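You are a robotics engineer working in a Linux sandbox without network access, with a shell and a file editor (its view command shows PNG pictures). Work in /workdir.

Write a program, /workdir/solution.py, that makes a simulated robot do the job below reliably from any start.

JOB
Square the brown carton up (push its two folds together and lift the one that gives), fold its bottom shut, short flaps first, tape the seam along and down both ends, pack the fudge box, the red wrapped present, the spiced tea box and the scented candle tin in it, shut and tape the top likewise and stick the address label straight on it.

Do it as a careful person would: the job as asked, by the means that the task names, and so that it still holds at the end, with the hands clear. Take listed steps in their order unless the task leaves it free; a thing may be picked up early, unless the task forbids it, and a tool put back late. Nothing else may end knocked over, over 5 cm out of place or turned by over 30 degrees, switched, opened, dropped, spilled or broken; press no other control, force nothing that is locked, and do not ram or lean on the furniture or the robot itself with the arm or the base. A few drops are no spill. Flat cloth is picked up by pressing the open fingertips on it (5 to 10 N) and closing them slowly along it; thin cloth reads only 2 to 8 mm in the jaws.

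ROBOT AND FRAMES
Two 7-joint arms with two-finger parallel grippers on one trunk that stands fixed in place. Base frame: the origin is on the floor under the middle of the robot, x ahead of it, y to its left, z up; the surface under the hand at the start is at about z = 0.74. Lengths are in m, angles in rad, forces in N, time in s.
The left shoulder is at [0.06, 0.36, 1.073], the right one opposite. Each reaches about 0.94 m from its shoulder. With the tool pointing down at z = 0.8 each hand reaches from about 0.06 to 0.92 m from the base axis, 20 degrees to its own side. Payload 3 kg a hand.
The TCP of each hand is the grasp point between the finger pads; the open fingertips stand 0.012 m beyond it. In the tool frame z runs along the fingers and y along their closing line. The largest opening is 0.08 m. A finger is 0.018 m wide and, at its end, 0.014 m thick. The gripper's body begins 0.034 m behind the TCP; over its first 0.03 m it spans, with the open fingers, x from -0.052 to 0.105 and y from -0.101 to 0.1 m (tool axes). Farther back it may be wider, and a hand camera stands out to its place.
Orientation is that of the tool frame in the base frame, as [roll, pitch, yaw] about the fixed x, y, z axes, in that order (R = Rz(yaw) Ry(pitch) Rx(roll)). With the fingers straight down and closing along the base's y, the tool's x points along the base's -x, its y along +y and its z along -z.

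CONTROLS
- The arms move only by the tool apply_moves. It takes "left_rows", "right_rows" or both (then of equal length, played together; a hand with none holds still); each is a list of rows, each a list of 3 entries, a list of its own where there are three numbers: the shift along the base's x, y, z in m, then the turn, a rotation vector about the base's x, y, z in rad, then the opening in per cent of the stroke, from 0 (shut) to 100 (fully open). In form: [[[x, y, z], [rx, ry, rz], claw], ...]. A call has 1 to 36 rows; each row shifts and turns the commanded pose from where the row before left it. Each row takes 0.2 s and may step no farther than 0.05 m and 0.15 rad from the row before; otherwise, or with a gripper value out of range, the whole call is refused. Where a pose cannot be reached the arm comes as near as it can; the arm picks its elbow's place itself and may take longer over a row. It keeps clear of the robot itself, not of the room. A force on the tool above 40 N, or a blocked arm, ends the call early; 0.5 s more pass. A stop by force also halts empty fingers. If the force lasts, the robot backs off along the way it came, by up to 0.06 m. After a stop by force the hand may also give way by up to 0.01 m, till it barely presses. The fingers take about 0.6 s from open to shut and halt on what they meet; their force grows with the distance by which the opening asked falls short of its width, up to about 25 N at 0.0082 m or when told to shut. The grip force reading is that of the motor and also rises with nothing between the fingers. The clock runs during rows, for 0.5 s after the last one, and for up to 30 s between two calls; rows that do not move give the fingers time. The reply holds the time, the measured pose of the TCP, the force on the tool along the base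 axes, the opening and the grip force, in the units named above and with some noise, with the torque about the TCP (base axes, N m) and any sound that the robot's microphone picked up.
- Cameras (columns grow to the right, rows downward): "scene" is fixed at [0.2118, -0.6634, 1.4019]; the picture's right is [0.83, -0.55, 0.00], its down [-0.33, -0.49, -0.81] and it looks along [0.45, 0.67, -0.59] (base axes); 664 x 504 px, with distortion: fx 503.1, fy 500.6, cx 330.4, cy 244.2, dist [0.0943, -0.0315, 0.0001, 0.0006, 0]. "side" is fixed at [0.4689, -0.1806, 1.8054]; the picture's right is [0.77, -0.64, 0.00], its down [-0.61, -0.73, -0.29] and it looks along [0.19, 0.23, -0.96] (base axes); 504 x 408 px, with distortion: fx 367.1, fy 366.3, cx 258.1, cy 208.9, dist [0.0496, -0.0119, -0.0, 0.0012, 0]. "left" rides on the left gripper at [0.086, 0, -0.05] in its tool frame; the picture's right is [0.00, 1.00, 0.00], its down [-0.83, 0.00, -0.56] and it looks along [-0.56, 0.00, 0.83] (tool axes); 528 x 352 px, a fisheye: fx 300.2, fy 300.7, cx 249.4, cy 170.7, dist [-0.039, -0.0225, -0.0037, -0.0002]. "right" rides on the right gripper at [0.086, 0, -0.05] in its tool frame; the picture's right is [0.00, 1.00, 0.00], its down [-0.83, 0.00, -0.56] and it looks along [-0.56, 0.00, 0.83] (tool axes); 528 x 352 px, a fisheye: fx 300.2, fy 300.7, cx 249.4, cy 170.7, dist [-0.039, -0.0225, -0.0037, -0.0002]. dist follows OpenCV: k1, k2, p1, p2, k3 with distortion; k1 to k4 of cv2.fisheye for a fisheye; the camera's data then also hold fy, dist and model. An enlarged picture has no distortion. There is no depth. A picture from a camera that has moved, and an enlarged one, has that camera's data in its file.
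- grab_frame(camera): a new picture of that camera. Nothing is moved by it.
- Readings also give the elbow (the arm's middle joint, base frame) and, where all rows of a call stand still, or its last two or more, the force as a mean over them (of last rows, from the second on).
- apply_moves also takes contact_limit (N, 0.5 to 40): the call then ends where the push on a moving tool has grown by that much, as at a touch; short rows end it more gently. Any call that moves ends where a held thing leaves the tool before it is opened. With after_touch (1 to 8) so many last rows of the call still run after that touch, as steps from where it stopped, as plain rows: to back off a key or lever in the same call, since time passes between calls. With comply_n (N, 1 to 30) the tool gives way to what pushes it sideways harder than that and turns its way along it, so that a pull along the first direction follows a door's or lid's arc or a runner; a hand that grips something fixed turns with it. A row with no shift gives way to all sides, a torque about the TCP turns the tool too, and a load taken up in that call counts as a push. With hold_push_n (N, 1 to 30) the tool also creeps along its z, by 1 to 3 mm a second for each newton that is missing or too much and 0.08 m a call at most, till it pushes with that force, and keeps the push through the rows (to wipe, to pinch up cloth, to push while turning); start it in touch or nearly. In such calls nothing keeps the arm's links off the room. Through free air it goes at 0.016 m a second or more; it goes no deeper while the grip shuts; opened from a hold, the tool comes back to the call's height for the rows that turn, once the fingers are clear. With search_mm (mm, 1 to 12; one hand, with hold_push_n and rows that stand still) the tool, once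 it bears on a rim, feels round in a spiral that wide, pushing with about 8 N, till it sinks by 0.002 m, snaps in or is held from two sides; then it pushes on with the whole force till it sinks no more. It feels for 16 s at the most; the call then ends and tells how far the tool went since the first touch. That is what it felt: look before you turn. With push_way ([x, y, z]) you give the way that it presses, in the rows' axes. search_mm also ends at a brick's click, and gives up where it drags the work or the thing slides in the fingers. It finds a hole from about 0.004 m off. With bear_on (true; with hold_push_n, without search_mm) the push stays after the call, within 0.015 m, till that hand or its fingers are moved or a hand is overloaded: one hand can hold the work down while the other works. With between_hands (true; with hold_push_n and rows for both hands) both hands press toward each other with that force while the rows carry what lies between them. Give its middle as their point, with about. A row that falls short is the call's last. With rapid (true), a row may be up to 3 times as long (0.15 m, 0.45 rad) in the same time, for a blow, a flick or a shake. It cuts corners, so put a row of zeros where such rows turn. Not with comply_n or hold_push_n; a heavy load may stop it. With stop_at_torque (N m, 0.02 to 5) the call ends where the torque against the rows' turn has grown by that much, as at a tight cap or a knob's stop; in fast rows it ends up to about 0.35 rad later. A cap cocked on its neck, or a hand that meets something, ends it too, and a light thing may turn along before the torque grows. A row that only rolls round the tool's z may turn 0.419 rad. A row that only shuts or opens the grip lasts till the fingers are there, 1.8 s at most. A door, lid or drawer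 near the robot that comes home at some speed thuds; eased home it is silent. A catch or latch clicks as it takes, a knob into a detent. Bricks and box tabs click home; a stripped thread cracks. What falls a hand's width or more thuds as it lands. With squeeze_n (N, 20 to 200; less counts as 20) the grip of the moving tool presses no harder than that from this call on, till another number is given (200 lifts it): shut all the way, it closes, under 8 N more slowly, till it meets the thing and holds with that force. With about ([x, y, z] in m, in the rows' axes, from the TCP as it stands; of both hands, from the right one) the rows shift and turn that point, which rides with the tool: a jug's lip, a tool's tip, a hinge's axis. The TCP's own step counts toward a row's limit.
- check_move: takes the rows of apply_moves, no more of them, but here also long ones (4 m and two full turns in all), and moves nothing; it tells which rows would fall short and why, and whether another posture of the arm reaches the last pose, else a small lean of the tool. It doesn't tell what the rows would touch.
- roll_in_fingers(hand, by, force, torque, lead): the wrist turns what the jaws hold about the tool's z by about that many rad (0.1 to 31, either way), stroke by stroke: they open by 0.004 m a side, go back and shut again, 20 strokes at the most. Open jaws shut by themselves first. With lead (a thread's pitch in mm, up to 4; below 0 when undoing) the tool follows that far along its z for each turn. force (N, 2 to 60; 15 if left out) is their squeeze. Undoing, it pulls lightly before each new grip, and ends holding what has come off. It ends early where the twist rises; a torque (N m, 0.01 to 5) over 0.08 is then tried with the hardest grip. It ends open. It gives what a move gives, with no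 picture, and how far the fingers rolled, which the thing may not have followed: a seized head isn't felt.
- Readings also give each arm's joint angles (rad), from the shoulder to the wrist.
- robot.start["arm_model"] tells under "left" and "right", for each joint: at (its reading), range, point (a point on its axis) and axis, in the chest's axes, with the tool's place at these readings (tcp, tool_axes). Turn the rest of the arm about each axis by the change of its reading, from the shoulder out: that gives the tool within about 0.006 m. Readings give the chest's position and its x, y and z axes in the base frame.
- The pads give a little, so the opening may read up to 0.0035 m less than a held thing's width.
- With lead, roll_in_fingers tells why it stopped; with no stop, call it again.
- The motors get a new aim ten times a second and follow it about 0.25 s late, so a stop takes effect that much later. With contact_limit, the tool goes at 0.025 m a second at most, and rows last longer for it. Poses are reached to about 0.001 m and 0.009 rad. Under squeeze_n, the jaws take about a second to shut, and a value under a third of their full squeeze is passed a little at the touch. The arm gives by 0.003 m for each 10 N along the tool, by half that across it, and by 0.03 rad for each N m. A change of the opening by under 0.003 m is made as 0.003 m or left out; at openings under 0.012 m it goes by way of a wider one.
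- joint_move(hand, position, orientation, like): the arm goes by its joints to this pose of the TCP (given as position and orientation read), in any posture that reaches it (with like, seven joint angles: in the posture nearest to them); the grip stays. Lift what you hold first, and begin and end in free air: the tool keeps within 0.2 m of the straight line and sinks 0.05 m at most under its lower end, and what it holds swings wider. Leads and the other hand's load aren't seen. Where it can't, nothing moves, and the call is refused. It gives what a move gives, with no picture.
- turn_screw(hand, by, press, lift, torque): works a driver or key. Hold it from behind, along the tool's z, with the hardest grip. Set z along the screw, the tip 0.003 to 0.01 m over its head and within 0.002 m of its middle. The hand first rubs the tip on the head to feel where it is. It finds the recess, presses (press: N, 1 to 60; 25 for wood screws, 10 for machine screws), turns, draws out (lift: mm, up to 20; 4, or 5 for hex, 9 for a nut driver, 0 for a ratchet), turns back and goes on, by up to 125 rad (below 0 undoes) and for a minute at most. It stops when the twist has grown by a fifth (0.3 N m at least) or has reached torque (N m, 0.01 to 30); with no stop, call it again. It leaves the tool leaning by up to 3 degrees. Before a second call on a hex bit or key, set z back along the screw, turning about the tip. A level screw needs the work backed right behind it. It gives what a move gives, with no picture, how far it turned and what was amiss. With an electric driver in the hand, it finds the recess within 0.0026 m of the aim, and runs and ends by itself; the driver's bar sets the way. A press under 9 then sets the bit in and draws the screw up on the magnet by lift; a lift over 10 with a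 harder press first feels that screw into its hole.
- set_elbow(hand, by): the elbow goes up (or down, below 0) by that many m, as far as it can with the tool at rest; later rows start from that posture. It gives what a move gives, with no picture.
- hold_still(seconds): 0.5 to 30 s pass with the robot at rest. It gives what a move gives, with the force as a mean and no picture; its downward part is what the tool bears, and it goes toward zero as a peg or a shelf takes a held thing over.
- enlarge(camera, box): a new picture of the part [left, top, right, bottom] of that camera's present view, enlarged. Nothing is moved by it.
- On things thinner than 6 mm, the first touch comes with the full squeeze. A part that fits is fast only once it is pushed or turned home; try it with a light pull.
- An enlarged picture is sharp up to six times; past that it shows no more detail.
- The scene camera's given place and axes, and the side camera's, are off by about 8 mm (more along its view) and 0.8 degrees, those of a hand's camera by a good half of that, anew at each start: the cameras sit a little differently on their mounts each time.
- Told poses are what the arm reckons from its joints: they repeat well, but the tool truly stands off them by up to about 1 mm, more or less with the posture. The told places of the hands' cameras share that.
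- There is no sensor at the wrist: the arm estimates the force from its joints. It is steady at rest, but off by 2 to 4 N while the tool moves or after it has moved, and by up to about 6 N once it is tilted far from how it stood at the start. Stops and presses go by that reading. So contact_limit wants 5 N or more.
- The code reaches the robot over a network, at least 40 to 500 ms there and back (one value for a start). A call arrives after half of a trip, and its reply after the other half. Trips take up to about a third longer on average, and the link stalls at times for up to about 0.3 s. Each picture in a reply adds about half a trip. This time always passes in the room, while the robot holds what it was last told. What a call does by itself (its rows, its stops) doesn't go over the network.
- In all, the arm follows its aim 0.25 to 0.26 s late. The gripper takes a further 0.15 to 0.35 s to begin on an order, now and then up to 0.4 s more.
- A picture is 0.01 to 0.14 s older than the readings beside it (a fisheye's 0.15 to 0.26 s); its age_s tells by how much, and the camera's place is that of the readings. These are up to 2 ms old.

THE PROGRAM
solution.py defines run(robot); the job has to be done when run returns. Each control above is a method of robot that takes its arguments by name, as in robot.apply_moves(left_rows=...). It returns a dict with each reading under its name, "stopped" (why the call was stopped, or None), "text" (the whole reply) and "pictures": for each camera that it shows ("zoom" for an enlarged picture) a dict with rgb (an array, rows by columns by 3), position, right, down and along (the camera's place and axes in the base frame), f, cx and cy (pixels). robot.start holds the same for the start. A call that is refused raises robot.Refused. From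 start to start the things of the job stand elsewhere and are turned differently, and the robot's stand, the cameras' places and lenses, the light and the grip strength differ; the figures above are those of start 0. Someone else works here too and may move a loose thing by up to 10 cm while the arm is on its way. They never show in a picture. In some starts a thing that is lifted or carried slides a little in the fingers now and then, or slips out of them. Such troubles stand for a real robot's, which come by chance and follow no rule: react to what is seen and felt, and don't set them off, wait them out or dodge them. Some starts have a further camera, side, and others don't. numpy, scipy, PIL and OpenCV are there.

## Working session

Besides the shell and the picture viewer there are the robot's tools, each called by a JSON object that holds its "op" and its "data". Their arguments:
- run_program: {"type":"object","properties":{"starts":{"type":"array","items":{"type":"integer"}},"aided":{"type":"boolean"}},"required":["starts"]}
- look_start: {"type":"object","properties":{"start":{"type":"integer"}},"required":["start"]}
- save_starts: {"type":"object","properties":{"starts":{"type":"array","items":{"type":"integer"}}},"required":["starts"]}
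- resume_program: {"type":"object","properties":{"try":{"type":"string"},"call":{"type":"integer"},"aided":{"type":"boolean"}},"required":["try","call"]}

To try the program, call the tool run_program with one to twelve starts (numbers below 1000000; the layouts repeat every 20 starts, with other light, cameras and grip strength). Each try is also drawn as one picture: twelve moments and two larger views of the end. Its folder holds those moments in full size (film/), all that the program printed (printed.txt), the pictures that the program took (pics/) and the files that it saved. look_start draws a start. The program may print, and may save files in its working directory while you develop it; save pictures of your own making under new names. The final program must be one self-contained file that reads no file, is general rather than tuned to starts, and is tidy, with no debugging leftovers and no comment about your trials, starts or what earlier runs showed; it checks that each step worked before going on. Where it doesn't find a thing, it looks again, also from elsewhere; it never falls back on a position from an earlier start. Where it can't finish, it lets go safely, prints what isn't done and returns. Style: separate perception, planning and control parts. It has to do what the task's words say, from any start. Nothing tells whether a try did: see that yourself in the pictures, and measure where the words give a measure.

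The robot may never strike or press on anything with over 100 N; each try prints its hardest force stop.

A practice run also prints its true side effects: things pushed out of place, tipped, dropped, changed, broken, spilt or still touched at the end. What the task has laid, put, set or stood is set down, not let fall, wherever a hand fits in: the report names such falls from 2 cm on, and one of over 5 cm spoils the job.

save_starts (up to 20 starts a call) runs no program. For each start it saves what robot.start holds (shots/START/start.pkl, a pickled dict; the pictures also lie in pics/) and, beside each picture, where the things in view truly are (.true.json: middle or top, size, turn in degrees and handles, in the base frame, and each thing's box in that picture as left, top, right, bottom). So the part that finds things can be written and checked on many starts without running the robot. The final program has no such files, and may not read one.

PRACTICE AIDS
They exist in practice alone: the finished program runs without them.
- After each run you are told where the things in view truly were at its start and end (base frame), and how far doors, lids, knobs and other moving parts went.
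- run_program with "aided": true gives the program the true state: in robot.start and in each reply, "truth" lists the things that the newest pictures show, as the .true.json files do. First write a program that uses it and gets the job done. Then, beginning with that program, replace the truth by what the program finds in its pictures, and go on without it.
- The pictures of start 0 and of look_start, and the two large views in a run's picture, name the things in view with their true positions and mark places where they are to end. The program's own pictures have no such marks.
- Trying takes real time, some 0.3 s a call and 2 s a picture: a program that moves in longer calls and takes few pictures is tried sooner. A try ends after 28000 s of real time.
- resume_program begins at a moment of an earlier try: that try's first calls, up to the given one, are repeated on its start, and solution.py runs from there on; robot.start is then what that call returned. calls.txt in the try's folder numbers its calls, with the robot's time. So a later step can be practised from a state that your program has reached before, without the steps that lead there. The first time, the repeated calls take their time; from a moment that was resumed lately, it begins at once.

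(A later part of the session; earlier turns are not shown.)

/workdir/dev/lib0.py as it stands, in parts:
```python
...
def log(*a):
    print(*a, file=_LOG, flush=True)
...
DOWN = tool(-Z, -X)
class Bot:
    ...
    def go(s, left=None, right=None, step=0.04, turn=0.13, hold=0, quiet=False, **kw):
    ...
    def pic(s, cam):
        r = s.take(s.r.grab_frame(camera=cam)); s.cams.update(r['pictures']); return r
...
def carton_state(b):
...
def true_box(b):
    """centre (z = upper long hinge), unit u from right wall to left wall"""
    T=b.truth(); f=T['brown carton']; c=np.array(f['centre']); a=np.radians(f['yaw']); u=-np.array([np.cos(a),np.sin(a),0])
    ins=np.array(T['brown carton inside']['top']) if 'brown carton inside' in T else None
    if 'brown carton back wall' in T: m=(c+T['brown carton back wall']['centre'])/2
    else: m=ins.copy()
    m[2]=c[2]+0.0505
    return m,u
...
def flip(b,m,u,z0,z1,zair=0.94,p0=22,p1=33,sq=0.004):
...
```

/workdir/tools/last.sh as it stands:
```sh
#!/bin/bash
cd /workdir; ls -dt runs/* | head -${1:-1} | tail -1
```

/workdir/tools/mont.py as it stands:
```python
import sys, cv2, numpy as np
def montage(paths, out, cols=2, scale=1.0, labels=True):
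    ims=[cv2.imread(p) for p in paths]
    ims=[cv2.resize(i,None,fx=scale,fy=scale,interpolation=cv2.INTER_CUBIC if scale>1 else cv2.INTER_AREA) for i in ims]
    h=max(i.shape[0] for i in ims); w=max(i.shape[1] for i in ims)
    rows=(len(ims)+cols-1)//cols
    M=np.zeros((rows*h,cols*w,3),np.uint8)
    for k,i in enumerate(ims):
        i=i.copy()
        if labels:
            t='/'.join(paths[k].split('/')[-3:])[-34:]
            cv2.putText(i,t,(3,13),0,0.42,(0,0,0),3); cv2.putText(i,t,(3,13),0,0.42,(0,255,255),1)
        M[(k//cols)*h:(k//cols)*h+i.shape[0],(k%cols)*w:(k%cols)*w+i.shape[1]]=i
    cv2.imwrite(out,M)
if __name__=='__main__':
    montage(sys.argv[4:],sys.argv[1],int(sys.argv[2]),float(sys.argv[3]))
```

View /workdir/view/a.png

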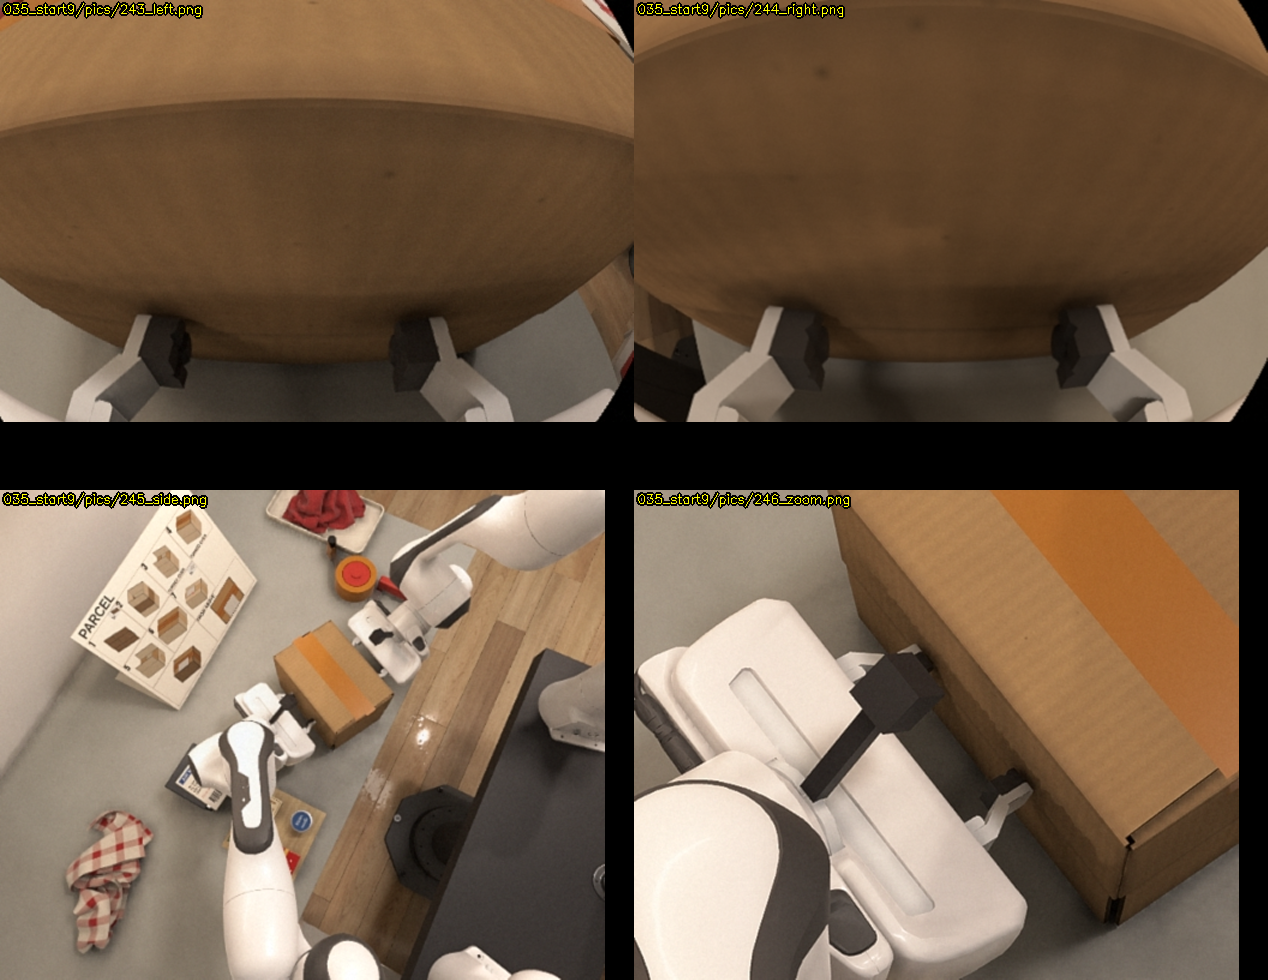

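```bash
cd /workdir; ls; ls dev tools runs | head -100; cat dev/lib0.py
```

```text
__pycache__
dev
pics
runs
shots
solution.py
start0
tools
view
dev:
e1.py
e10.py
e11.py
e12.py
e13.py
e14.py
e15.py
e16.py
e17.py
e18.py
e19.py
e2.py
e20.py
e21.py
e22.py
e23.py
e24.py
e25.py
e26.py
e27.py
e3.py
e4.py
e5.py
e6.py
e7.py
e8.py
e9.py
lib0.py

runs:
002_start0
003_start9
004_start9
005_start9
006_start9
007_start9
008_start9
009_start9
010_start9
011_start9
012_start9
013_start9
014_start9
015_start9
016_start9
017_start9
018_start9
019_start9
020_start9
021_start9
022_start9
023_start9
024_start9
025_start9
026_start9
027_start9
028_start9
029_start9
030_start9
031_start9
032_start9
033_start9
034_start9
035_start9

tools:
ik.py
last.sh
mk.sh
mont.py
rect.py
show.sh
import time, json, pickle
import numpy as np, cv2
from scipy.spatial.transform import Rotation as Rot
np.set_printoptions(precision=4, suppress=True, linewidth=170)
X, Y, Z = np.eye(3)
_LOG = open('log.txt', 'w')
def log(*a):
    print(*a, file=_LOG, flush=True)
def unit(v):
    v = np.asarray(v, float); return v / np.linalg.norm(v)
def rot(axis, deg):
    return Rot.from_rotvec(unit(axis) * np.radians(deg)).as_matrix()
def tool(z, x):
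    z = unit(z); x = unit(np.asarray(x, float) - np.dot(x, z) * z)
    return np.column_stack([x, np.cross(z, x), z])
DOWN = tool(-Z, -X)

class Bot:
    def __init__(s, robot):
        s.r = robot; s.last = robot.start; s.p = {}; s.R = {}; s.g = {}
        for h in ('left', 'right'):
            s.sync(h); s.g[h] = min(100, robot.start[h + '_opening'] / 0.08 * 100)
        s.n = 0; s.cams = dict(robot.start.get('pictures') or {})
    def meas(s, h):
        return np.array(s.last[h + '_position'], float), Rot.from_euler('xyz', s.last[h + '_orientation']).as_matrix()
    def sync(s, h):
        s.p[h], s.R[h] = s.meas(h)
    def take(s, r):
        s.last = {**s.last, **r}; s.n += 1; return r
    def rows(s, h, way, counts):
        p, R, g = s.p[h], s.R[h], s.g[h]; out = []
        for (p1, R1, g1), n in zip(way, counts):
            dp = (p1 - p) / n; dr = Rot.from_matrix(R1 @ R.T).as_rotvec() / n
            for k in range(n): out.append([dp.tolist(), dr.tolist(), float(g1)])
            p, R, g = p1, R1, g1
        return out, (p, R, g)
    def fill(s, h, way):
        p, R, g = s.p[h], s.R[h], s.g[h]; out = []
        for w in way:
            w = tuple(w) + (None,) * (3 - len(w))
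            p = p if w[0] is None else np.asarray(w[0], float); R = R if w[1] is None else w[1]; g = g if w[2] is None else w[2]
            out.append((p, R, g))
        return out
    def go(s, left=None, right=None, step=0.04, turn=0.13, hold=0, quiet=False, **kw):
        ways = {h: s.fill(h, w if isinstance(w, list) else [w]) for h, w in (('left', left), ('right', right)) if w is not None}
        m = max(len(w) for w in ways.values())
        for h in ways: ways[h] += [ways[h][-1]] * (m - len(ways[h]))
        counts = [1] * m
        for h, w in ways.items():
            p, R = s.p[h], s.R[h]
            for i, (p1, R1, _) in enumerate(w):
                counts[i] = max(counts[i], int(np.ceil(np.linalg.norm(p1 - p) / step - 1e-6)), int(np.ceil(Rot.from_matrix(R1 @ R.T).magnitude() / turn - 1e-6)))
                p, R = p1, R1
        rows = {}; ends = {}
        for h, w in ways.items():
            rows[h], ends[h] = s.rows(h, w, counts)
            rows[h] += [[[0, 0, 0], [0, 0, 0], float(ends[h][2])]] * hold
        N = sum(counts) + hold
        for i in range(0, N, 36):
            r = s.take(s.r.apply_moves(**{h + '_rows': rows[h][i:i + 36] for h in rows}, **kw))
            extra = [l for l in r['text'].split('\n') if not l.startswith(('time', 'left_', 'right_', 'chest', 'left joints', 'right joints', 'stops so far'))]
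            if extra and not r['stopped']: log('  NOTE', s.n, extra)
            if r['stopped'] or any('short' in l for l in extra):
                for h in rows: s.sync(h); s.g[h] = ends[h][2]
                if not quiet: log('  STOP', s.n, r['stopped'])
                return r
        for h in rows: s.p[h], s.R[h], s.g[h] = ends[h]
        return r
    def st(s, tag='', hands=('left', 'right')):
        L = s.last; o = '[%d t=%.1f] %s' % (s.n, L['time'], tag)
        for h in hands:
            p, R = s.meas(h)
            o += '\n    %s p%s e%s re%.3f F%s T%s o%.4f g%.0f' % (h[0], p, np.round((p - s.p[h]) * 1000, 1), Rot.from_matrix(R @ s.R[h].T).magnitude(), np.array(L[h + '_force']), np.array(L[h + '_torque']), L[h + '_opening'], L[h + '_grip_force'])
        log(o)
    def pic(s, cam):
        r = s.take(s.r.grab_frame(camera=cam)); s.cams.update(r['pictures']); return r
    def zoom(s, cam, box):
        return s.take(s.r.enlarge(camera=cam, box=[int(b) for b in box]))
    def truth(s):
        return {t['name']: t for t in s.last.get('truth', [])}

def project(cam, P):
    P = np.atleast_2d(P) - np.asarray(cam['position'])
    x, y, z = P @ np.asarray(cam['right']), P @ np.asarray(cam['down']), P @ np.asarray(cam['along'])
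    fx = cam['f']; fy = cam.get('fy', fx); model = cam.get('model')
    if model == 'fisheye':
        r = np.hypot(x, y) + 1e-12; t = np.arctan2(r, z); k = cam['dist']
        d = t * (1 + k[0] * t**2 + k[1] * t**4 + k[2] * t**6 + k[3] * t**8); u, v = x / r * d, y / r * d
    else:
        u, v = x / z, y / z
        if model:
            k1, k2, p1, p2, k3 = cam['dist']; r2 = u * u + v * v; f = 1 + k1 * r2 + k2 * r2**2 + k3 * r2**3
            u, v = u * f + 2 * p1 * u * v + p2 * (r2 + 2 * u * u), v * f + p1 * (r2 + 2 * v * v) + 2 * p2 * u * v
    return np.stack([fx * u + cam['cx'], fy * v + cam['cy']], -1)

def carton_state(b):
    T = b.truth(); o = []
    c = T.get('brown carton')
    if c: o.append('C%s yaw%s tilt%s' % (c['centre'], c['yaw'], c['tilt']))
    for n, t in T.items():
        if n.startswith('brown carton ') and 'now' in t:
            o.append('%s=%.1f' % (''.join(w[0] for w in n.split()[2:-1]) + ('W' if n.endswith('wall') else ''), t['now']))
    log('    ' + ' '.join(o[:1] + sorted(o[1:])))

CAM_AT = np.array([0.086, 0, -0.05])
def cam_of(b, h):
    p, R = b.meas(h)
    return dict(position=p + R @ CAM_AT, right=R @ Y, down=R @ unit([-0.8264, 0, -0.5632]), along=R @ unit([-0.5632, 0, 0.8264]), **{k: b.cams[h][k] for k in ('f', 'fy', 'cx', 'cy', 'dist', 'model')})
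def zoom_at(b, name, P, half):
    if name not in b.cams: b.pic(name)
    cam = cam_of(b, name) if name in ('left', 'right') else b.cams[name]
    H, W = b.cams[name]['rgb'].shape[:2]
    c = project(cam, P)[0]; h = min(H / 2 - 1, cam['f'] * half / np.linalg.norm(np.asarray(P) - cam['position']))
    w = h * W / H
    c = np.clip(c, [w, h], [W - w, H - h])
    return b.zoom(name, [c[0] - w, c[1] - h, c[0] + w, c[1] + h])

def thing(b, name):
    t = b.truth().get(name)
    return t and (t['centre'], t['yaw'], t['tilt'])
GRIP = np.array([-0.042, -0.017, 0]); ROLLER = np.array([0.141, -0.050, 0])
def gun_hand(c, Rg):
    return (np.asarray(c) + Rg @ (GRIP - ROLLER), Rg @ DOWN)
def names(b): log('   ', [(t['name'], t.get('centre'), t.get('size')) for t in b.last.get('truth', []) if 'tape' in t['name']])
def look_pose(eye, target):
    a = unit(np.asarray(target, float) - eye); h = unit([a[0], a[1], 0]); r = np.cross(Z, h)
    d = np.cross(a, r)
    R = np.column_stack([-0.8264 * d - 0.5632 * a, r, -0.5632 * d + 0.8264 * a])
    return np.asarray(eye) - R @ CAM_AT, R
up = lambda a: rot(Y, a) @ rot(X, 90)
def walls(b):
    T=b.truth(); w=[(180-T[n]['now'] if 'back' in n else T[n]['now']) for n in T if n.endswith('wall')]; c=T.get('brown carton',{})
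    return w[:1], c.get('centre'), c.get('tilt'), c.get('yaw')
def line(b,tag): log(b.n,tag,'Fl',b.last['left_force'],'Fr',b.last['right_force'],*walls(b))
def foot(b):
    T=b.truth(); return T['brown carton'].get('foot_top_z'), [(n[13:],t['centre']) for n,t in T.items() if n.endswith('wall')]
def true_box(b):
    """centre (z = upper long hinge), unit u from right wall to left wall"""
    T=b.truth(); f=T['brown carton']; c=np.array(f['centre']); a=np.radians(f['yaw']); u=-np.array([np.cos(a),np.sin(a),0])
    ins=np.array(T['brown carton inside']['top']) if 'brown carton inside' in T else None
    if 'brown carton back wall' in T: m=(c+T['brown carton back wall']['centre'])/2
    else: m=ins.copy()
    m[2]=c[2]+0.0505
    return m,u
def arc(hinge,inward,r,deg):
    """point on the outer face of a flap and that face's normal"""
    t=np.radians(deg); d=np.sin(t)*inward+np.cos(t)*Z; n=-np.cos(t)*inward+np.sin(t)*Z
    return hinge+r*d+0.00175*n, n
FL=0.075
def tip_pose(hinge,inward,deg,side,lean=18,overlap=0.018,off=0,g=70):
    """side=+1: finger outside, folding in; side=-1: finger inside, spreading"""
    t=np.radians(deg); d=np.sin(t)*inward+np.cos(t)*Z; n=-np.cos(t)*inward+np.sin(t)*Z
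    l=np.radians(lean); w=np.cos(l)*Z-np.sin(l)*inward; out=-np.cos(l)*inward-np.sin(l)*Z
    if side*(deg+lean)<0: tip=hinge+FL*d+side*out*(0.0108+off)-w*overlap
    else: tip=hinge+(FL-overlap)*d+side*n*(0.0108+off)
    return (tip+0.004*w,tool(-w,out),g)
def hinge_of(m,u,name):
    v=np.cross(Z,u)
    return dict(A=(m+0.0768*v,-v),B=(m-0.0768*v,v),N=(m-0.1118*u-[0,0,0.004],u),F=(m+0.1118*u-[0,0,0.004],-u))[name]
def sweep(m,u,name,a0,a1,side,**k):
    h,i=hinge_of(m,u,name); return [tip_pose(h,i,a,side,**k) for a in np.linspace(a0,a1,int(abs(a1-a0)/12)+2)]
def above(pose,dz): return (pose[0]+[0,0,dz],)+tuple(pose[1:])
def carry(b,target,yaw):
    m,u=true_box(b); v=np.cross(Z,u)
    R=tool(-Z,-u); p=m+0.0768*v+[0,0,0.062]
    b.go(left=(p+[0,0,0.08],R,40)); b.go(left=(p,)); b.go(left=(None,None,0),hold=2)
    u=rot(Z,yaw)@X; v=np.cross(Z,u); q=np.array([*target,p[2]])+0.0768*v
    b.go(left=[(p+[0,0,0.02],),(q+[0,0,0.02],tool(-Z,-u)),(q,)],step=0.02,turn=0.08); b.go(left=(None,None,40),hold=2)
    b.go(left=(q+[0,0,0.08],))
def gun_R(u,a):
    return rot(Z,np.degrees(np.arctan2(u[1],u[0])))@up(a)
def gun_at(m,u,s,h,a,side=0):
    return gun_hand(m+s*u+h*Z+side*np.cross(Z,u),gun_R(u,a))
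def gun_path(m,u,pts,ds=0.01,da=5):
    out=[]
    for p,q in zip(pts[:-1],pts[1:]):
        p,q=np.array(p,float),np.array(q,float); n=int(np.ceil(max(np.hypot(*(q-p)[:2])/ds,abs(q[2]-p[2])/da,1)))
        out+=[gun_at(m,u,*(p+(q-p)*k/n)) for k in range(1,n+1)]
    return out
def txt(r): return [l for l in r['text'].split('\n') if not l.startswith(('time', 'left_', 'right_', 'chest', 'left joints', 'right joints', 'stops so far'))]
def inspect(b,m,u):
    v=np.cross(Z,u)
    for s in (1,-1):
        t=m+s*0.113*u-[0,0,0.02]; eye=t+s*0.10*u+0.13*v+[0,0,0.10]
        a=unit(t-eye); h=unit([a[0],a[1],0]); r=np.cross(Z,h); d=np.cross(a,r)
        p,R=look_pose(eye,t)
        b.go(left=(p+[0,0,0.06],R,100)); b.go(left=(p,)); zoom_at(b,'left',t,0.07)
def flip(b,m,u,z0,z1,zair=0.94,p0=22,p1=33,sq=0.004):
    v=np.cross(Z,u)
    def pose(s,z,pit,roll,g):
        n=s*v; c=np.array([m[0],m[1],z])+n*(0.0785+g)
        R=rot(np.cross(n,Z),pit)@rot(v,-roll)@tool(-n,Z)
        return c+n*(0.004+0.005*np.sin(np.radians(pit)))-0.008*R[:,2],R,80
    def both(L,**k): return b.go(left=[pose(1,*a) for a in L],right=[pose(-1,*a) for a in L],**k)
    both([(z0+0.13,p0,0,0.04)]); both([(z0,p0,0,0.015)]); both([(z0,p0,0,-sq)],step=0.005,hold=2); line(b,'clamp')
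    both([(z0+0.02,p0,0,-sq),(zair,0,0,-sq)],step=0.02,turn=0.08); line(b,'lift')
    both([(zair,0,a,-sq) for a in (60,120,180)]); line(b,'rolled'); b.pic('scene'); carton_state(b)
    both([(z1+0.02,p1,180,-sq)],step=0.02,turn=0.08); line(b,'low'); both([(z1,p1,180,-sq)],step=0.004); line(b,'down'); b.pic('scene')
    both([(z1,p1,180,0.015)],step=0.008); line(b,'open'); both([(z1+0.15,p1,180,0.04)])
```

```bash
cd /workdir; for f in e10 e11 e12 e15 e19 e20 e22 e24 e25 e26 e27; do echo "=== $f"; cat dev/$f.py; done; cat tools/mk.sh tools/show.sh
```

```text
=== e10
def run(robot):
    b = Bot(robot)
    RL=tool(-Z,Y); RR=tool(-Z,-Y)
    b.go(right=([0.55,-0.33,0.92],RR,70),left=([0.624,-0.11,0.80],DOWN,100))
    b.go(left=([0.624,-0.11,0.7585],),step=0.01,hold=2); line(b,'press')
    b.go(left=([0.58,-0.085,0.7585],),step=0.01); line(b,'drag')
    b.go(left=([0.58,-0.085,0.83],))
    c=walls(b)[1]; x=c[0]; yE=c[1]-0.11
    def hand(s,c,lean,d):
        R=rot(X,-s*lean)@(RL if s>0 else RR)
        return (np.asarray(c)-R@[-0.009,0,0.012-d],R,70)
    def at(th,tau,pre,ll,lr,dz=0,pitch=0,yE=yE):
        t,u=np.radians([tau,th-tau])
        L=np.array([x,yE+0.22*np.cos(t)+0.001-pre,0.7455+0.22*np.sin(t)+dz]); Rf=np.array([x,yE-0.15*np.cos(u)+pre,0.745+0.15*np.sin(u)+dz])
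        hs=[hand(1,L,ll,0.006),hand(-1,Rf,lr,0.0045)]
        if pitch:
            m=(L+Rf)/2; Q=rot(Y,pitch); hs=[(m+Q@(p-m),Q@R,g) for p,R,g in hs]
        return dict(left=hs[0],right=hs[1])
    a=at(0,0,-0.005,-10,2)
    b.go(**{h:(p+[0,0,0.08],R,g) for h,(p,R,g) in a.items()}); b.go(**a); line(b,'down'); b.pic('left')
    for th,tau,pre,ll,lr in ((0,0,.012,-10,2),(1,1,.012,-10,2),(2,2,.012,-10,2),(4,4,.012,-10,2),(8,8,.012,-10,2),(15,12,.008,-5,2),(25,15,.003,0,5),(40,16,0,10,10),(60,24,0,20,20),(75,30,0,35,30),(90,34,0,45,35)):
        b.go(**at(th,tau,pre,ll,lr),step=0.008,turn=0.06); line(b,th)
    b.pic('scene'); b.pic('left'); b.pic('right')
=== e11
def run(robot):
    b = Bot(robot); b.g=dict(left=70,right=70)
    b.pic('side')
    def both(f,**k): return b.go(**{h:f(h,b.p[h],b.R[h]) for h in ('left','right')},**k)
    sg=dict(left=1,right=-1)
    both(lambda h,p,R:(p-[0,sg[h]*0.008,-0.04],R),step=0.01); line(b,'up')
    for k in range(3):
        m=(b.p['left']+b.p['right'])/2; Q=rot(Y,30)
        both(lambda h,p,R:(m+Q@(p-m),Q@R),turn=0.06); line(b,'rot')
    b.pic('side'); log(foot(b)); b.st()
    z=walls(b)[1][2]
    both(lambda h,p,R:(p-[0,0,z-0.74-0.1265],R),step=0.008); line(b,'down'); log(foot(b))
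    for depth in (0.012,0.024,0.036,0.048,0.06):
        both(lambda h,p,R:(p-[0,sg[h]*depth,0],R),step=0.008); line(b,'in %.3f'%depth); carton_state(b)
        both(lambda h,p,R:(p+[0,sg[h]*(depth+0.02),0],R),step=0.008); line(b,'   out')
        both(lambda h,p,R:(p-[0,sg[h]*0.02,0],R),step=0.008)
    b.pic('side'); b.pic('left'); b.pic('right')
=== e12
def run(robot):
    b = Bot(robot); b.g=dict(left=70,right=70)
    b.go(left=(b.p['left']+[0.02,0.03,0.0],),right=(b.p['right']+[0.02,-0.03,0.0],))
    b.go(left=(b.p['left']+[0,0,0.2],),right=(b.p['right']+[0,0,0.2],))
    b.go(left=([0.6,0.15,1.1],DOWN,0),right=([0.5,-0.35,1.1],DOWN,0)); b.pic('side'); carton_state(b)
    m,u=true_box(b); log(m,u); v=np.cross(Z,u)
    def at(deg,r,off=0):
        o={}
        for h,s in (('left',1),('right',-1)):
            inward=-s*u; R=tool(inward-Z,v)
            p,n=arc(m+s*0.10825*u-[0,0,0.004],inward,r,deg)
            # lowest corner of the shut fingertips against the face
            y=R[:,1]; sup=0.012*abs(R[:,2]@n)+0.014*abs(y@n)
            o[h]=(p+n*(sup+off),R,0)
        return o
    a=at(0,0.04,0.02); b.go(**{h:(p+[0,0,0.12],R,g) for h,(p,R,g) in a.items()}); b.go(**a); b.st('ready'); carton_state(b)
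    last=0
    for top in (40,90,120,135,145):
        seq=[at(d,np.interp(d,[0,90],[0.04,0.032])) for d in np.linspace(last,top,int((top-last)/10)+2)]
        b.go(**{h:[s[h] for s in seq] for h in ('left','right')},hold=2); line(b,'fold %d'%top); carton_state(b)
        if top==135: b.pic('side'); b.pic('left')
        last=max(top-60,0)
        seq=[at(d,np.interp(d,[0,90],[0.04,0.032]),0.004) for d in np.linspace(top,last,5)]
        b.go(**{h:[s[h] for s in seq] for h in ('left','right')},hold=2); line(b,'   back'); carton_state(b)
    b.go(left=(b.p['left']+[0,0,0.15],),right=(b.p['right']+[0,0,0.15],)); b.pic('side'); carton_state(b)
=== e15
def run(robot):
    b = Bot(robot); b.g=dict(left=0,right=0)
    b.go(right=(b.p['right']+[-0.03,0,0.12],)); b.go(right=([0.5,-0.35,1.1],tool(-Z,-Y))); b.pic('side')
    carry(b,(0.60,-0.11),-30); b.go(left=([0.6,0.15,1.12],tool(-Z,Y))); b.pic('side'); carton_state(b)
    m,u=true_box(b); v=np.cross(Z,u); log(m,u)
    A=sweep(m,u,'A',0,0,-1,off=0.006)[0]; B=sweep(m,u,'B',0,0,-1,off=0.006)[0]
    b.go(left=above(A,0.05),right=above(B,0.05)); b.go(left=A,right=B); b.st('inside')
    last=0
    for a in (-45,-90,-110,-130):
        r=b.go(left=sweep(m,u,'A',last,a,-1),right=sweep(m,u,'B',last,a,-1)); line(b,a); carton_state(b); last=a
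        if r['stopped']: break
    b.pic('side')
    b.go(left=sweep(m,u,'A',last,-50,-1,off=0.003),right=sweep(m,u,'B',last,-50,-1,off=0.003)); carton_state(b)
    b.go(left=(b.p['left']+[0,0.05,0.1],),right=(b.p['right']+[0,-0.05,0.1],)); b.pic('side'); carton_state(b)
=== e19
def run(robot):
    b = Bot(robot); b.g=dict(left=70,right=70)
    b.pic('side'); m,u=true_box(b); v=np.cross(Z,u); log(m,u)
    RH=tool(-Z,v); H=m+0.036*v
    mb=m+0.06*u; B=sweep(mb,u,'B',-72,-72,1,off=0.025,lean=25,g=0)[0]
    b.go(left=(H+[0,0,0.06],RH,0),right=above(B,0.08),hold=2)
    b.go(left=(H+[0,0,-0.04],),step=0.015,hold=1); line(b,'H'); carton_state(b)
    b.go(right=B); last=-72
    r=b.go(right=sweep(mb,u,'B',-72,50,1,lean=25,g=0)); line(b,'B50'); carton_state(b)
    b.go(left=(H+[0,0,0.06]+0.015*v,),step=0.02); line(b,'H up'); carton_state(b)
    RA=tool(-Z,-u); hA,iA=hinge_of(m,u,'A'); hA=hA-0.075*u
    def fa(a,off=0):
        t=np.radians(a); d=np.sin(t)*iA+np.cos(t)*Z; n=-np.cos(t)*iA+np.sin(t)*Z
        if a<0: tip=hA+FL*d-iA*(0.016+off)-Z*0.016
        else: tip=hA+(FL-0.018)*d+n*(0.0058+off)-iA*0.010
        return (tip+0.008*Z,RA,0)
    sh=lambda w,d:[(p+d,R,0) for p,R,g in w]
    b.go(left=(m+0.16*v-0.075*u+[0,0,0.1],RA),right=sweep(mb,u,'B',50,80,1,lean=35,g=0)); line(b,'B80'); carton_state(b)
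    p,R,g=sweep(mb,u,'B',90,90,1,lean=35)[0]
    b.go(right=(p-[0,0,0.004],R,0),left=above(fa(-75,0.02),0.06)); line(b,'B shut'); carton_state(b)
    b.go(left=fa(-75,0.02)); last=-75
    for a in (-40,0,40,70,88):
        r=b.go(left=[fa(x) for x in np.linspace(last,a,5)]); line(b,a); carton_state(b); last=a
        if r['stopped']: return
    b.pic('side')
    b.go(left=(m-0.075*u+[0,0,0.0138],)); line(b,'seam'); carton_state(b)
    b.go(left=(None,None,50),hold=2);  b.go(left=(m-0.075*u+[0,0,0.009],)); line(b,'press'); carton_state(b)
    b.go(right=(b.p['right']+[0,-0.03,0.08],)); line(b,'right off'); carton_state(b); b.pic('side'); b.pic('left')
=== e20
def run(robot):
    b = Bot(robot); b.g=dict(left=50,right=0)
    b.pic('side'); m,u=true_box(b); v=np.cross(Z,u); log(m,u)
    G=np.array([0.6536,-0.4455,0.769]); Rg=rot(Z,-2); p=G+Rg@GRIP
    b.go(right=[(b.p['right']+[0,-0.08,0.03],),(p+[0,0,0.15],Rg@DOWN,50)], left=(None,None,100))
    b.go(left=(b.p['left']-[0,0,0.007],)); line(b,'press'); carton_state(b)
    b.go(right=(p+[0,0,0.05],)); b.go(right=(p,),step=0.01); b.go(right=(None,None,0),hold=3); b.st('grip',['right'])
    b.go(right=(p+[0,0,0.2],),step=0.02)
    b.go(right=gun_at(m,u,0.18,0.0,100,-0.10)); b.go(right=gun_at(m,u,0.15,-0.04,100)); b.st('ready'); b.pic('side'); log(thing(b,'red tape gun')); carton_state(b)
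    b.go(right=gun_at(m,u,0.11,-0.04,100),contact_limit=6,step=0.004); b.st('touch'); carton_state(b)
    c=b.p['right']-gun_R(u,100)@(GRIP-ROLLER); s=(c-m)@u; log('s',s)
    b.go(right=gun_at(m,u,s,-0.04,100),hold=4); b.st('held'); zoom_at(b,'side',c,0.08)
    b.go(right=gun_path(m,u,[(s,-0.04,100),(s,-0.002,100)],0.005)); b.st('up'); carton_state(b); names(b); zoom_at(b,'side',c,0.08)
    r=0.011; ctr=s-r
    b.go(right=gun_path(m,u,[(ctr+r*np.cos(t),r*np.sin(t),100-10*t/1.57) for t in np.linspace(0,1.57,6)])); b.st('corner'); carton_state(b)
    b.go(right=gun_path(m,u,[(ctr,r,90),(0.04,r,90)],0.006)); b.st('top'); carton_state(b); names(b); zoom_at(b,'scene',c,0.1); zoom_at(b,'side',c,0.1)
=== e22
def run(robot):
    b = Bot(robot); b.g=dict(left=100,right=0)
    m,u=np.array([0.6045,-0.108,0.9165]),unit([0.891,-0.454,0]); v=np.cross(Z,u)
    r=b.go(left=(None,),hold=6,hold_push_n=16,bear_on=True); b.sync('left'); b.pic('side')
    def S(tag):
        L=b.last; log(b.n,tag,'Fr',L['right_force'],'T',L['right_torque'],'o',L['right_opening'],'Fl',L['left_force']); carton_state(b)
    def P(pts,ds=0.005,tag='',**k):
        b.go(right=gun_path(m,u,pts,ds),hold=3,**k); S(tag+str(pts[-1]))
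    b.go(right=gun_at(m,u,0.13,-0.045,100),step=0.01,hold=3); S('near')
    P([(0.13,-0.045,100),(0.119,-0.045,100)],0.002)
    P([(0.119,-0.045,100),(0.121,-0.035,100),(0.121,-0.002,100)])
    P([(0.121,-0.002,100),(0.120,0.007,100),(0.115,0.013,100),(0.106,0.014,97),(0.095,0.012,95),(0.03,0.012,95)])
    b.go(left=(b.p['left']+[0,0,0.03],)); S('left up')
    l=np.radians(40); w=np.cos(l)*Z+np.sin(l)*v; pin=m+0.058*v+[0,0,0.002]; RP=tool(-w,v)
    b.go(left=(pin+0.03*Z+0.012*w,RP,60)); b.go(left=(pin+0.005*Z+0.012*w,)); b.go(left=(None,),hold=10,hold_push_n=14,bear_on=True,push_way=[0,0,-1]); b.sync('left'); S('pin'); b.st()
    P([(0.03,0.012,95),(-0.06,0.012,85),(-0.105,0.013,60)],0.008)
    P([(-0.105,0.013,60),(-0.117,0.011,50),(-0.124,0.003,40),(-0.124,-0.01,35)])
    P([(-0.124,-0.01,35),(-0.124,-0.05,35)]); b.pic('scene')
    for a0,a1 in ((35,45),(45,52),(52,58),(58,65)):
        P([(-0.124,-0.05,a0),(-0.124-max(0,a1-51)*0.0004,-0.05,a1)])
    b.pic('scene')
    P([(-0.13,-0.05,65),(-0.16,-0.05,65)]); b.pic('scene'); zoom_at(b,'scene',m-0.11*u,0.1)
=== e24
def run(robot):
    b = Bot(robot); b.g=dict(left=100,right=0)
    G=np.array([0.6536,-0.4455,0.769]); Rg=rot(Z,-2); p=G+Rg@GRIP
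    b.go(right=(p+[0,0,0.2],Rg@DOWN),left=([0.55,0.15,1.1],DOWN)); b.go(right=(p+[0,0,0.02],)); b.go(right=(p+[0,0,0.001],),step=0.005); b.st('gun down',['right'])
    b.go(right=(None,None,60),hold=2); b.go(right=(p+[0,0,0.2],))
    b.pic('side'); m,u=true_box(b); v=np.cross(Z,u); log(m,u)
    t=m+0.113*u-[0,0,0.02]; eye=t+0.10*u-0.10*v+[0,0,0.12]; p,R=look_pose(eye,t)
    b.go(right=(p,R,100)); zoom_at(b,'right',t,0.07); b.go(right=([0.55,-0.35,1.1],DOWN))
    flip(b,m,u,0.838,0.8205); b.pic('side'); carton_state(b)
=== e25
def run(robot):
    b = Bot(robot)
    P=np.array([0.5,-0.12,1.0])
    for tag,R in (('side',DOWN),('front',tool(-Z,-Y))):
        p,Rl=look_pose([0.45,0.25,1.09],[0.46,-0.12,1.08])
        b.go(right=(P,R,60),left=(p,Rl,100)); b.st()
        r=b.zoom('left',[110,10,390,250]); pickle.dump((r['pictures']['zoom'],b.meas('right')),open(tag+'.pkl','wb'))
=== e26
def run(robot):
    b = Bot(robot); b.g=dict(left=80,right=80)
    b.pic('left'); b.pic('right'); b.st()
    zoom_at(b,'side',b.p['left'],0.12)
    for k in range(3):
        b.go(left=(b.p['left']+[0,0,0.004],),right=(b.p['right']+[0,0,0.004],),hold=3); b.st(); carton_state(b)
    b.go(left=(b.p['left']+[0.01,-0.005,0.0],),right=(b.p['right']+[0.01,-0.005,0.0],),hold=3); b.st(); carton_state(b)
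=== e27
def run(robot):
    b = Bot(robot); b.pic('side')
    b.go(right=([0.624,-0.25,0.80],tool(-Z,-Y),100),left=([0.624,-0.02,0.82],tool(-Z,Y),80))
    b.go(right=([0.624,-0.25,0.765],)); b.go(right=(None,),hold=12,hold_push_n=30,bear_on=True); b.st()
    for lean in (0,15,25,35,-25):
        l=np.radians(lean); w=np.cos(l)*Z+np.sin(l)*Y; R=tool(-w,Y)
        p=np.array([0.624,-0.0,0.7495+0.004+0.005*abs(np.sin(l))])+0.008*w
        b.go(left=(p+[0,0,0.02],R)); b.go(left=(p+[0,0,0.002],),hold=3); f0=np.array(b.last['left_force'])
        b.go(left=(p-[0,0,0.003],),step=0.003,hold=3); log(lean,'press',b.last['left_force']-f0)
        for d in ([0,0.008,0],[0,-0.008,0],[0.008,0,0]):
            b.go(left=(p-[0,0,0.003]+d,),step=0.004,hold=3); log('   ',d,b.last['left_force']-f0,b.meas('left')[0]-b.p['left'],walls(b)[1])
        b.go(left=(p+[0,0,0.02],))
#!/bin/bash
cd /workdir; cat "$@" > solution.py; python3 -m py_compile solution.py
#!/bin/bash
# show.sh [cols] [scale] [last n pictures] : log and pictures of the newest run
cd /workdir; d=$(tools/last.sh); date; echo $d; cat $(find $d -name log.txt) | cut -c1-220
p=$(ls $d/pics/*.png | grep -v /000_ | sort -V | tail -${3:-12}); [ -n "$p" ] && python3 tools/mont.py view/a.png ${1:-3} ${2:-0.8} $p
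```

View /workdir/start0/pics/000_scene.png

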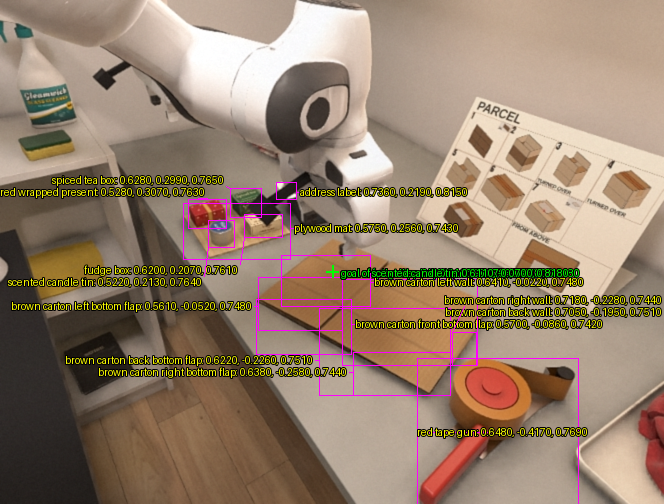

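```bash
cd /workdir; cat > dev/e28.py <<'E'
def run(robot):
    b = Bot(robot); b.g=dict(left=100,right=60)
    b.pic('side'); m,u=true_box(b); log(m,u)
    b.go(right=([0.55,-0.35,1.1],DOWN))
    flip(b,m,u,0.8265,0.8365,p0=12,p1=14); b.pic('side'); carton_state(b); log(true_box(b))
E
tools/mk.sh dev/lib0.py dev/e28.py; sed -n 178,200p runs/031_start9/calls.txt | cut -c1-150
```

```text
178 373.0 s apply_moves
179 373.6 s grab_frame
180 377.9 s apply_moves
181 378.5 s grab_frame
182 379.2 s enlarge
183 383.6 s apply_moves
184 388.1 s apply_moves
185 390.7 s apply_moves
186 392.9 s apply_moves
187 395.1 s apply_moves
188 401.7 s apply_moves
189 402.2 s grab_frame
190 405.0 s apply_moves
191 407.1 s apply_moves
192 407.6 s grab_frame
193 409.4 s apply_moves
194 412.1 s apply_moves
195 412.6 s grab_frame
```

{"op": "resume_program", "data": {"try": "031_start9", "call": 183, "aided": true}}

```text
start 9: the program ran to its end; ended at 413 s after 14 calls; force stops 0; side effects: none; picture: runs/036_start9/film.png
truly, at the start (base frame, m): brown carton middle [0.624, -0.055, 0.742], turned -90.0 degrees; fudge box middle [0.627, 0.199, 0.761], turned -2.0 degrees; brown carton inside top [0.579, -0.055, 0.818], turned -90.0 degrees; red wrapped present middle [0.529, 0.293, 0.763], turned 0.0 degrees; spiced tea box middle [0.629, 0.291, 0.765], turned 3.0 degrees; scented candle tin middle [0.529, 0.199, 0.764], turned -90.0 degrees; address label middle [0.753, 0.21, 0.815], turned -90.0 degrees; brown carton back wall middle [0.624, -0.205, 0.751], turned to 178.0 degrees (shut 90.0, open 0.0); brown carton back top flap middle [0.713, -0.205, 0.751], turned to 0.0 degrees (shut 90.0, open 0.0); brown carton right wall middle [0.624, -0.24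, 0.744], turned to 2.0 degrees (shut 90.0, open 0.0); brown carton right top flap middle [0.709, -0.24, 0.744], turned to -0.0 degrees (shut 90.0, open 0.0); plywood mat middle [0.579, 0.245, 0.743], turned -90.0 degrees; brown carton back bottom flap middle [0.535, -0.205, 0.751], turned to 0.0 degrees (shut 90.0, open 0.0); brown carton right bottom flap middle [0.539, -0.24, 0.744], turned to -0.0 degrees (shut 90.0, open 0.0); brown carton front top flap middle [0.713, -0.055, 0.742], turned to 0.0 degrees (shut 90.0, open 0.0); brown carton left wall middle [0.624, -0.02, 0.748], turned to 2.0 degrees (shut 90.0, open 0.0)
truly, at the end (base frame, m): brown carton middle [0.635, -0.035, 0.792], turned -27.0 degrees; fudge box middle [0.627, 0.2, 0.761], turned -2.0 degrees; brown carton inside top [0.601, -0.104, 0.748], turned -27.0 degrees; red wrapped present middle [0.529, 0.293, 0.763], turned 0.0 degrees; spiced tea box middle [0.629, 0.291, 0.765], turned 3.0 degrees; scented candle tin middle [0.529, 0.199, 0.764], turned -90.0 degrees; brown carton back top flap middle [0.572, -0.175, 0.881], turned to -0.1 degrees (shut 90.0, open 0.0); brown carton front top flap middle [0.635, -0.036, 0.881], turned to 1.1 degrees (shut 90.0, open 0.0); brown carton back wall middle [0.572, -0.175, 0.792], turned to 92.5 degrees (shut 90.0, open 0.0); brown carton right top flap middle [0.703, -0.156, 0.877], turned to 0.4 degrees (shut 90.0, open 0.0); brown carton left top flap middle [0.504, -0.055, 0.877], turned to 0.0 degrees (shut 90.0, open 0.0); brown carton right wall middle [0.704, -0.156, 0.792], turned to 87.5 degrees (shut 90.0, open 0.0); brown carton left wall middle [0.504, -0.055, 0.792], turned to 87.5 degrees (shut 90.0, open 0.0); brown carton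 back bottom flap middle [0.589, -0.141, 0.742], turned to 90.2 degrees (shut 90.0, open 0.0); brown carton front bottom flap middle [0.618, -0.069, 0.742], turned to 90.2 degrees (shut 90.0, open 0.0); brown carton right bottom flap middle [0.669, -0.14, 0.746], turned to 89.9 degrees (shut 90.0, open 0.0)
truly, parts that move: brown carton back wall turns from 90 (shut) to 0 (open) degrees: 178 at the start, 92.5 to 178 on the way, 92.5 at the end; brown carton back top flap turns from 90 (shut) to 0 (open) degrees: 0 at the start, -0.1 to 0.7 on the way, -0.1 at the end; brown carton right wall turns from 90 (shut) to 0 (open) degrees: 2 at the start, 2 to 87.5 on the way, 87.5 at the end; brown carton right top flap turns from 90 (shut) to 0 (open) degrees: -0 at the start, -0 to 0.4 on the way, 0.4 at the end; brown carton back bottom flap turns from 90 (shut) to 0 (open) degrees: 0 at the start, 0 to 90.3 on the way, 90.2 at the end; brown carton right bottom flap turns from 90 (shut) to 0 (open) degrees: -0 at the start, -0 to 90 on the way, 89.9 at the end; brown carton front top flap turns from 90 (shut) to 0 (open) degrees: 0 at the start, 0 to 1.7 on the way, 1.1 at the end; brown carton left wall turns from 90 (shut) to 0 (open) degrees: 2 at the start, 2 to 87.5 on the way, 87.5 at the end
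```

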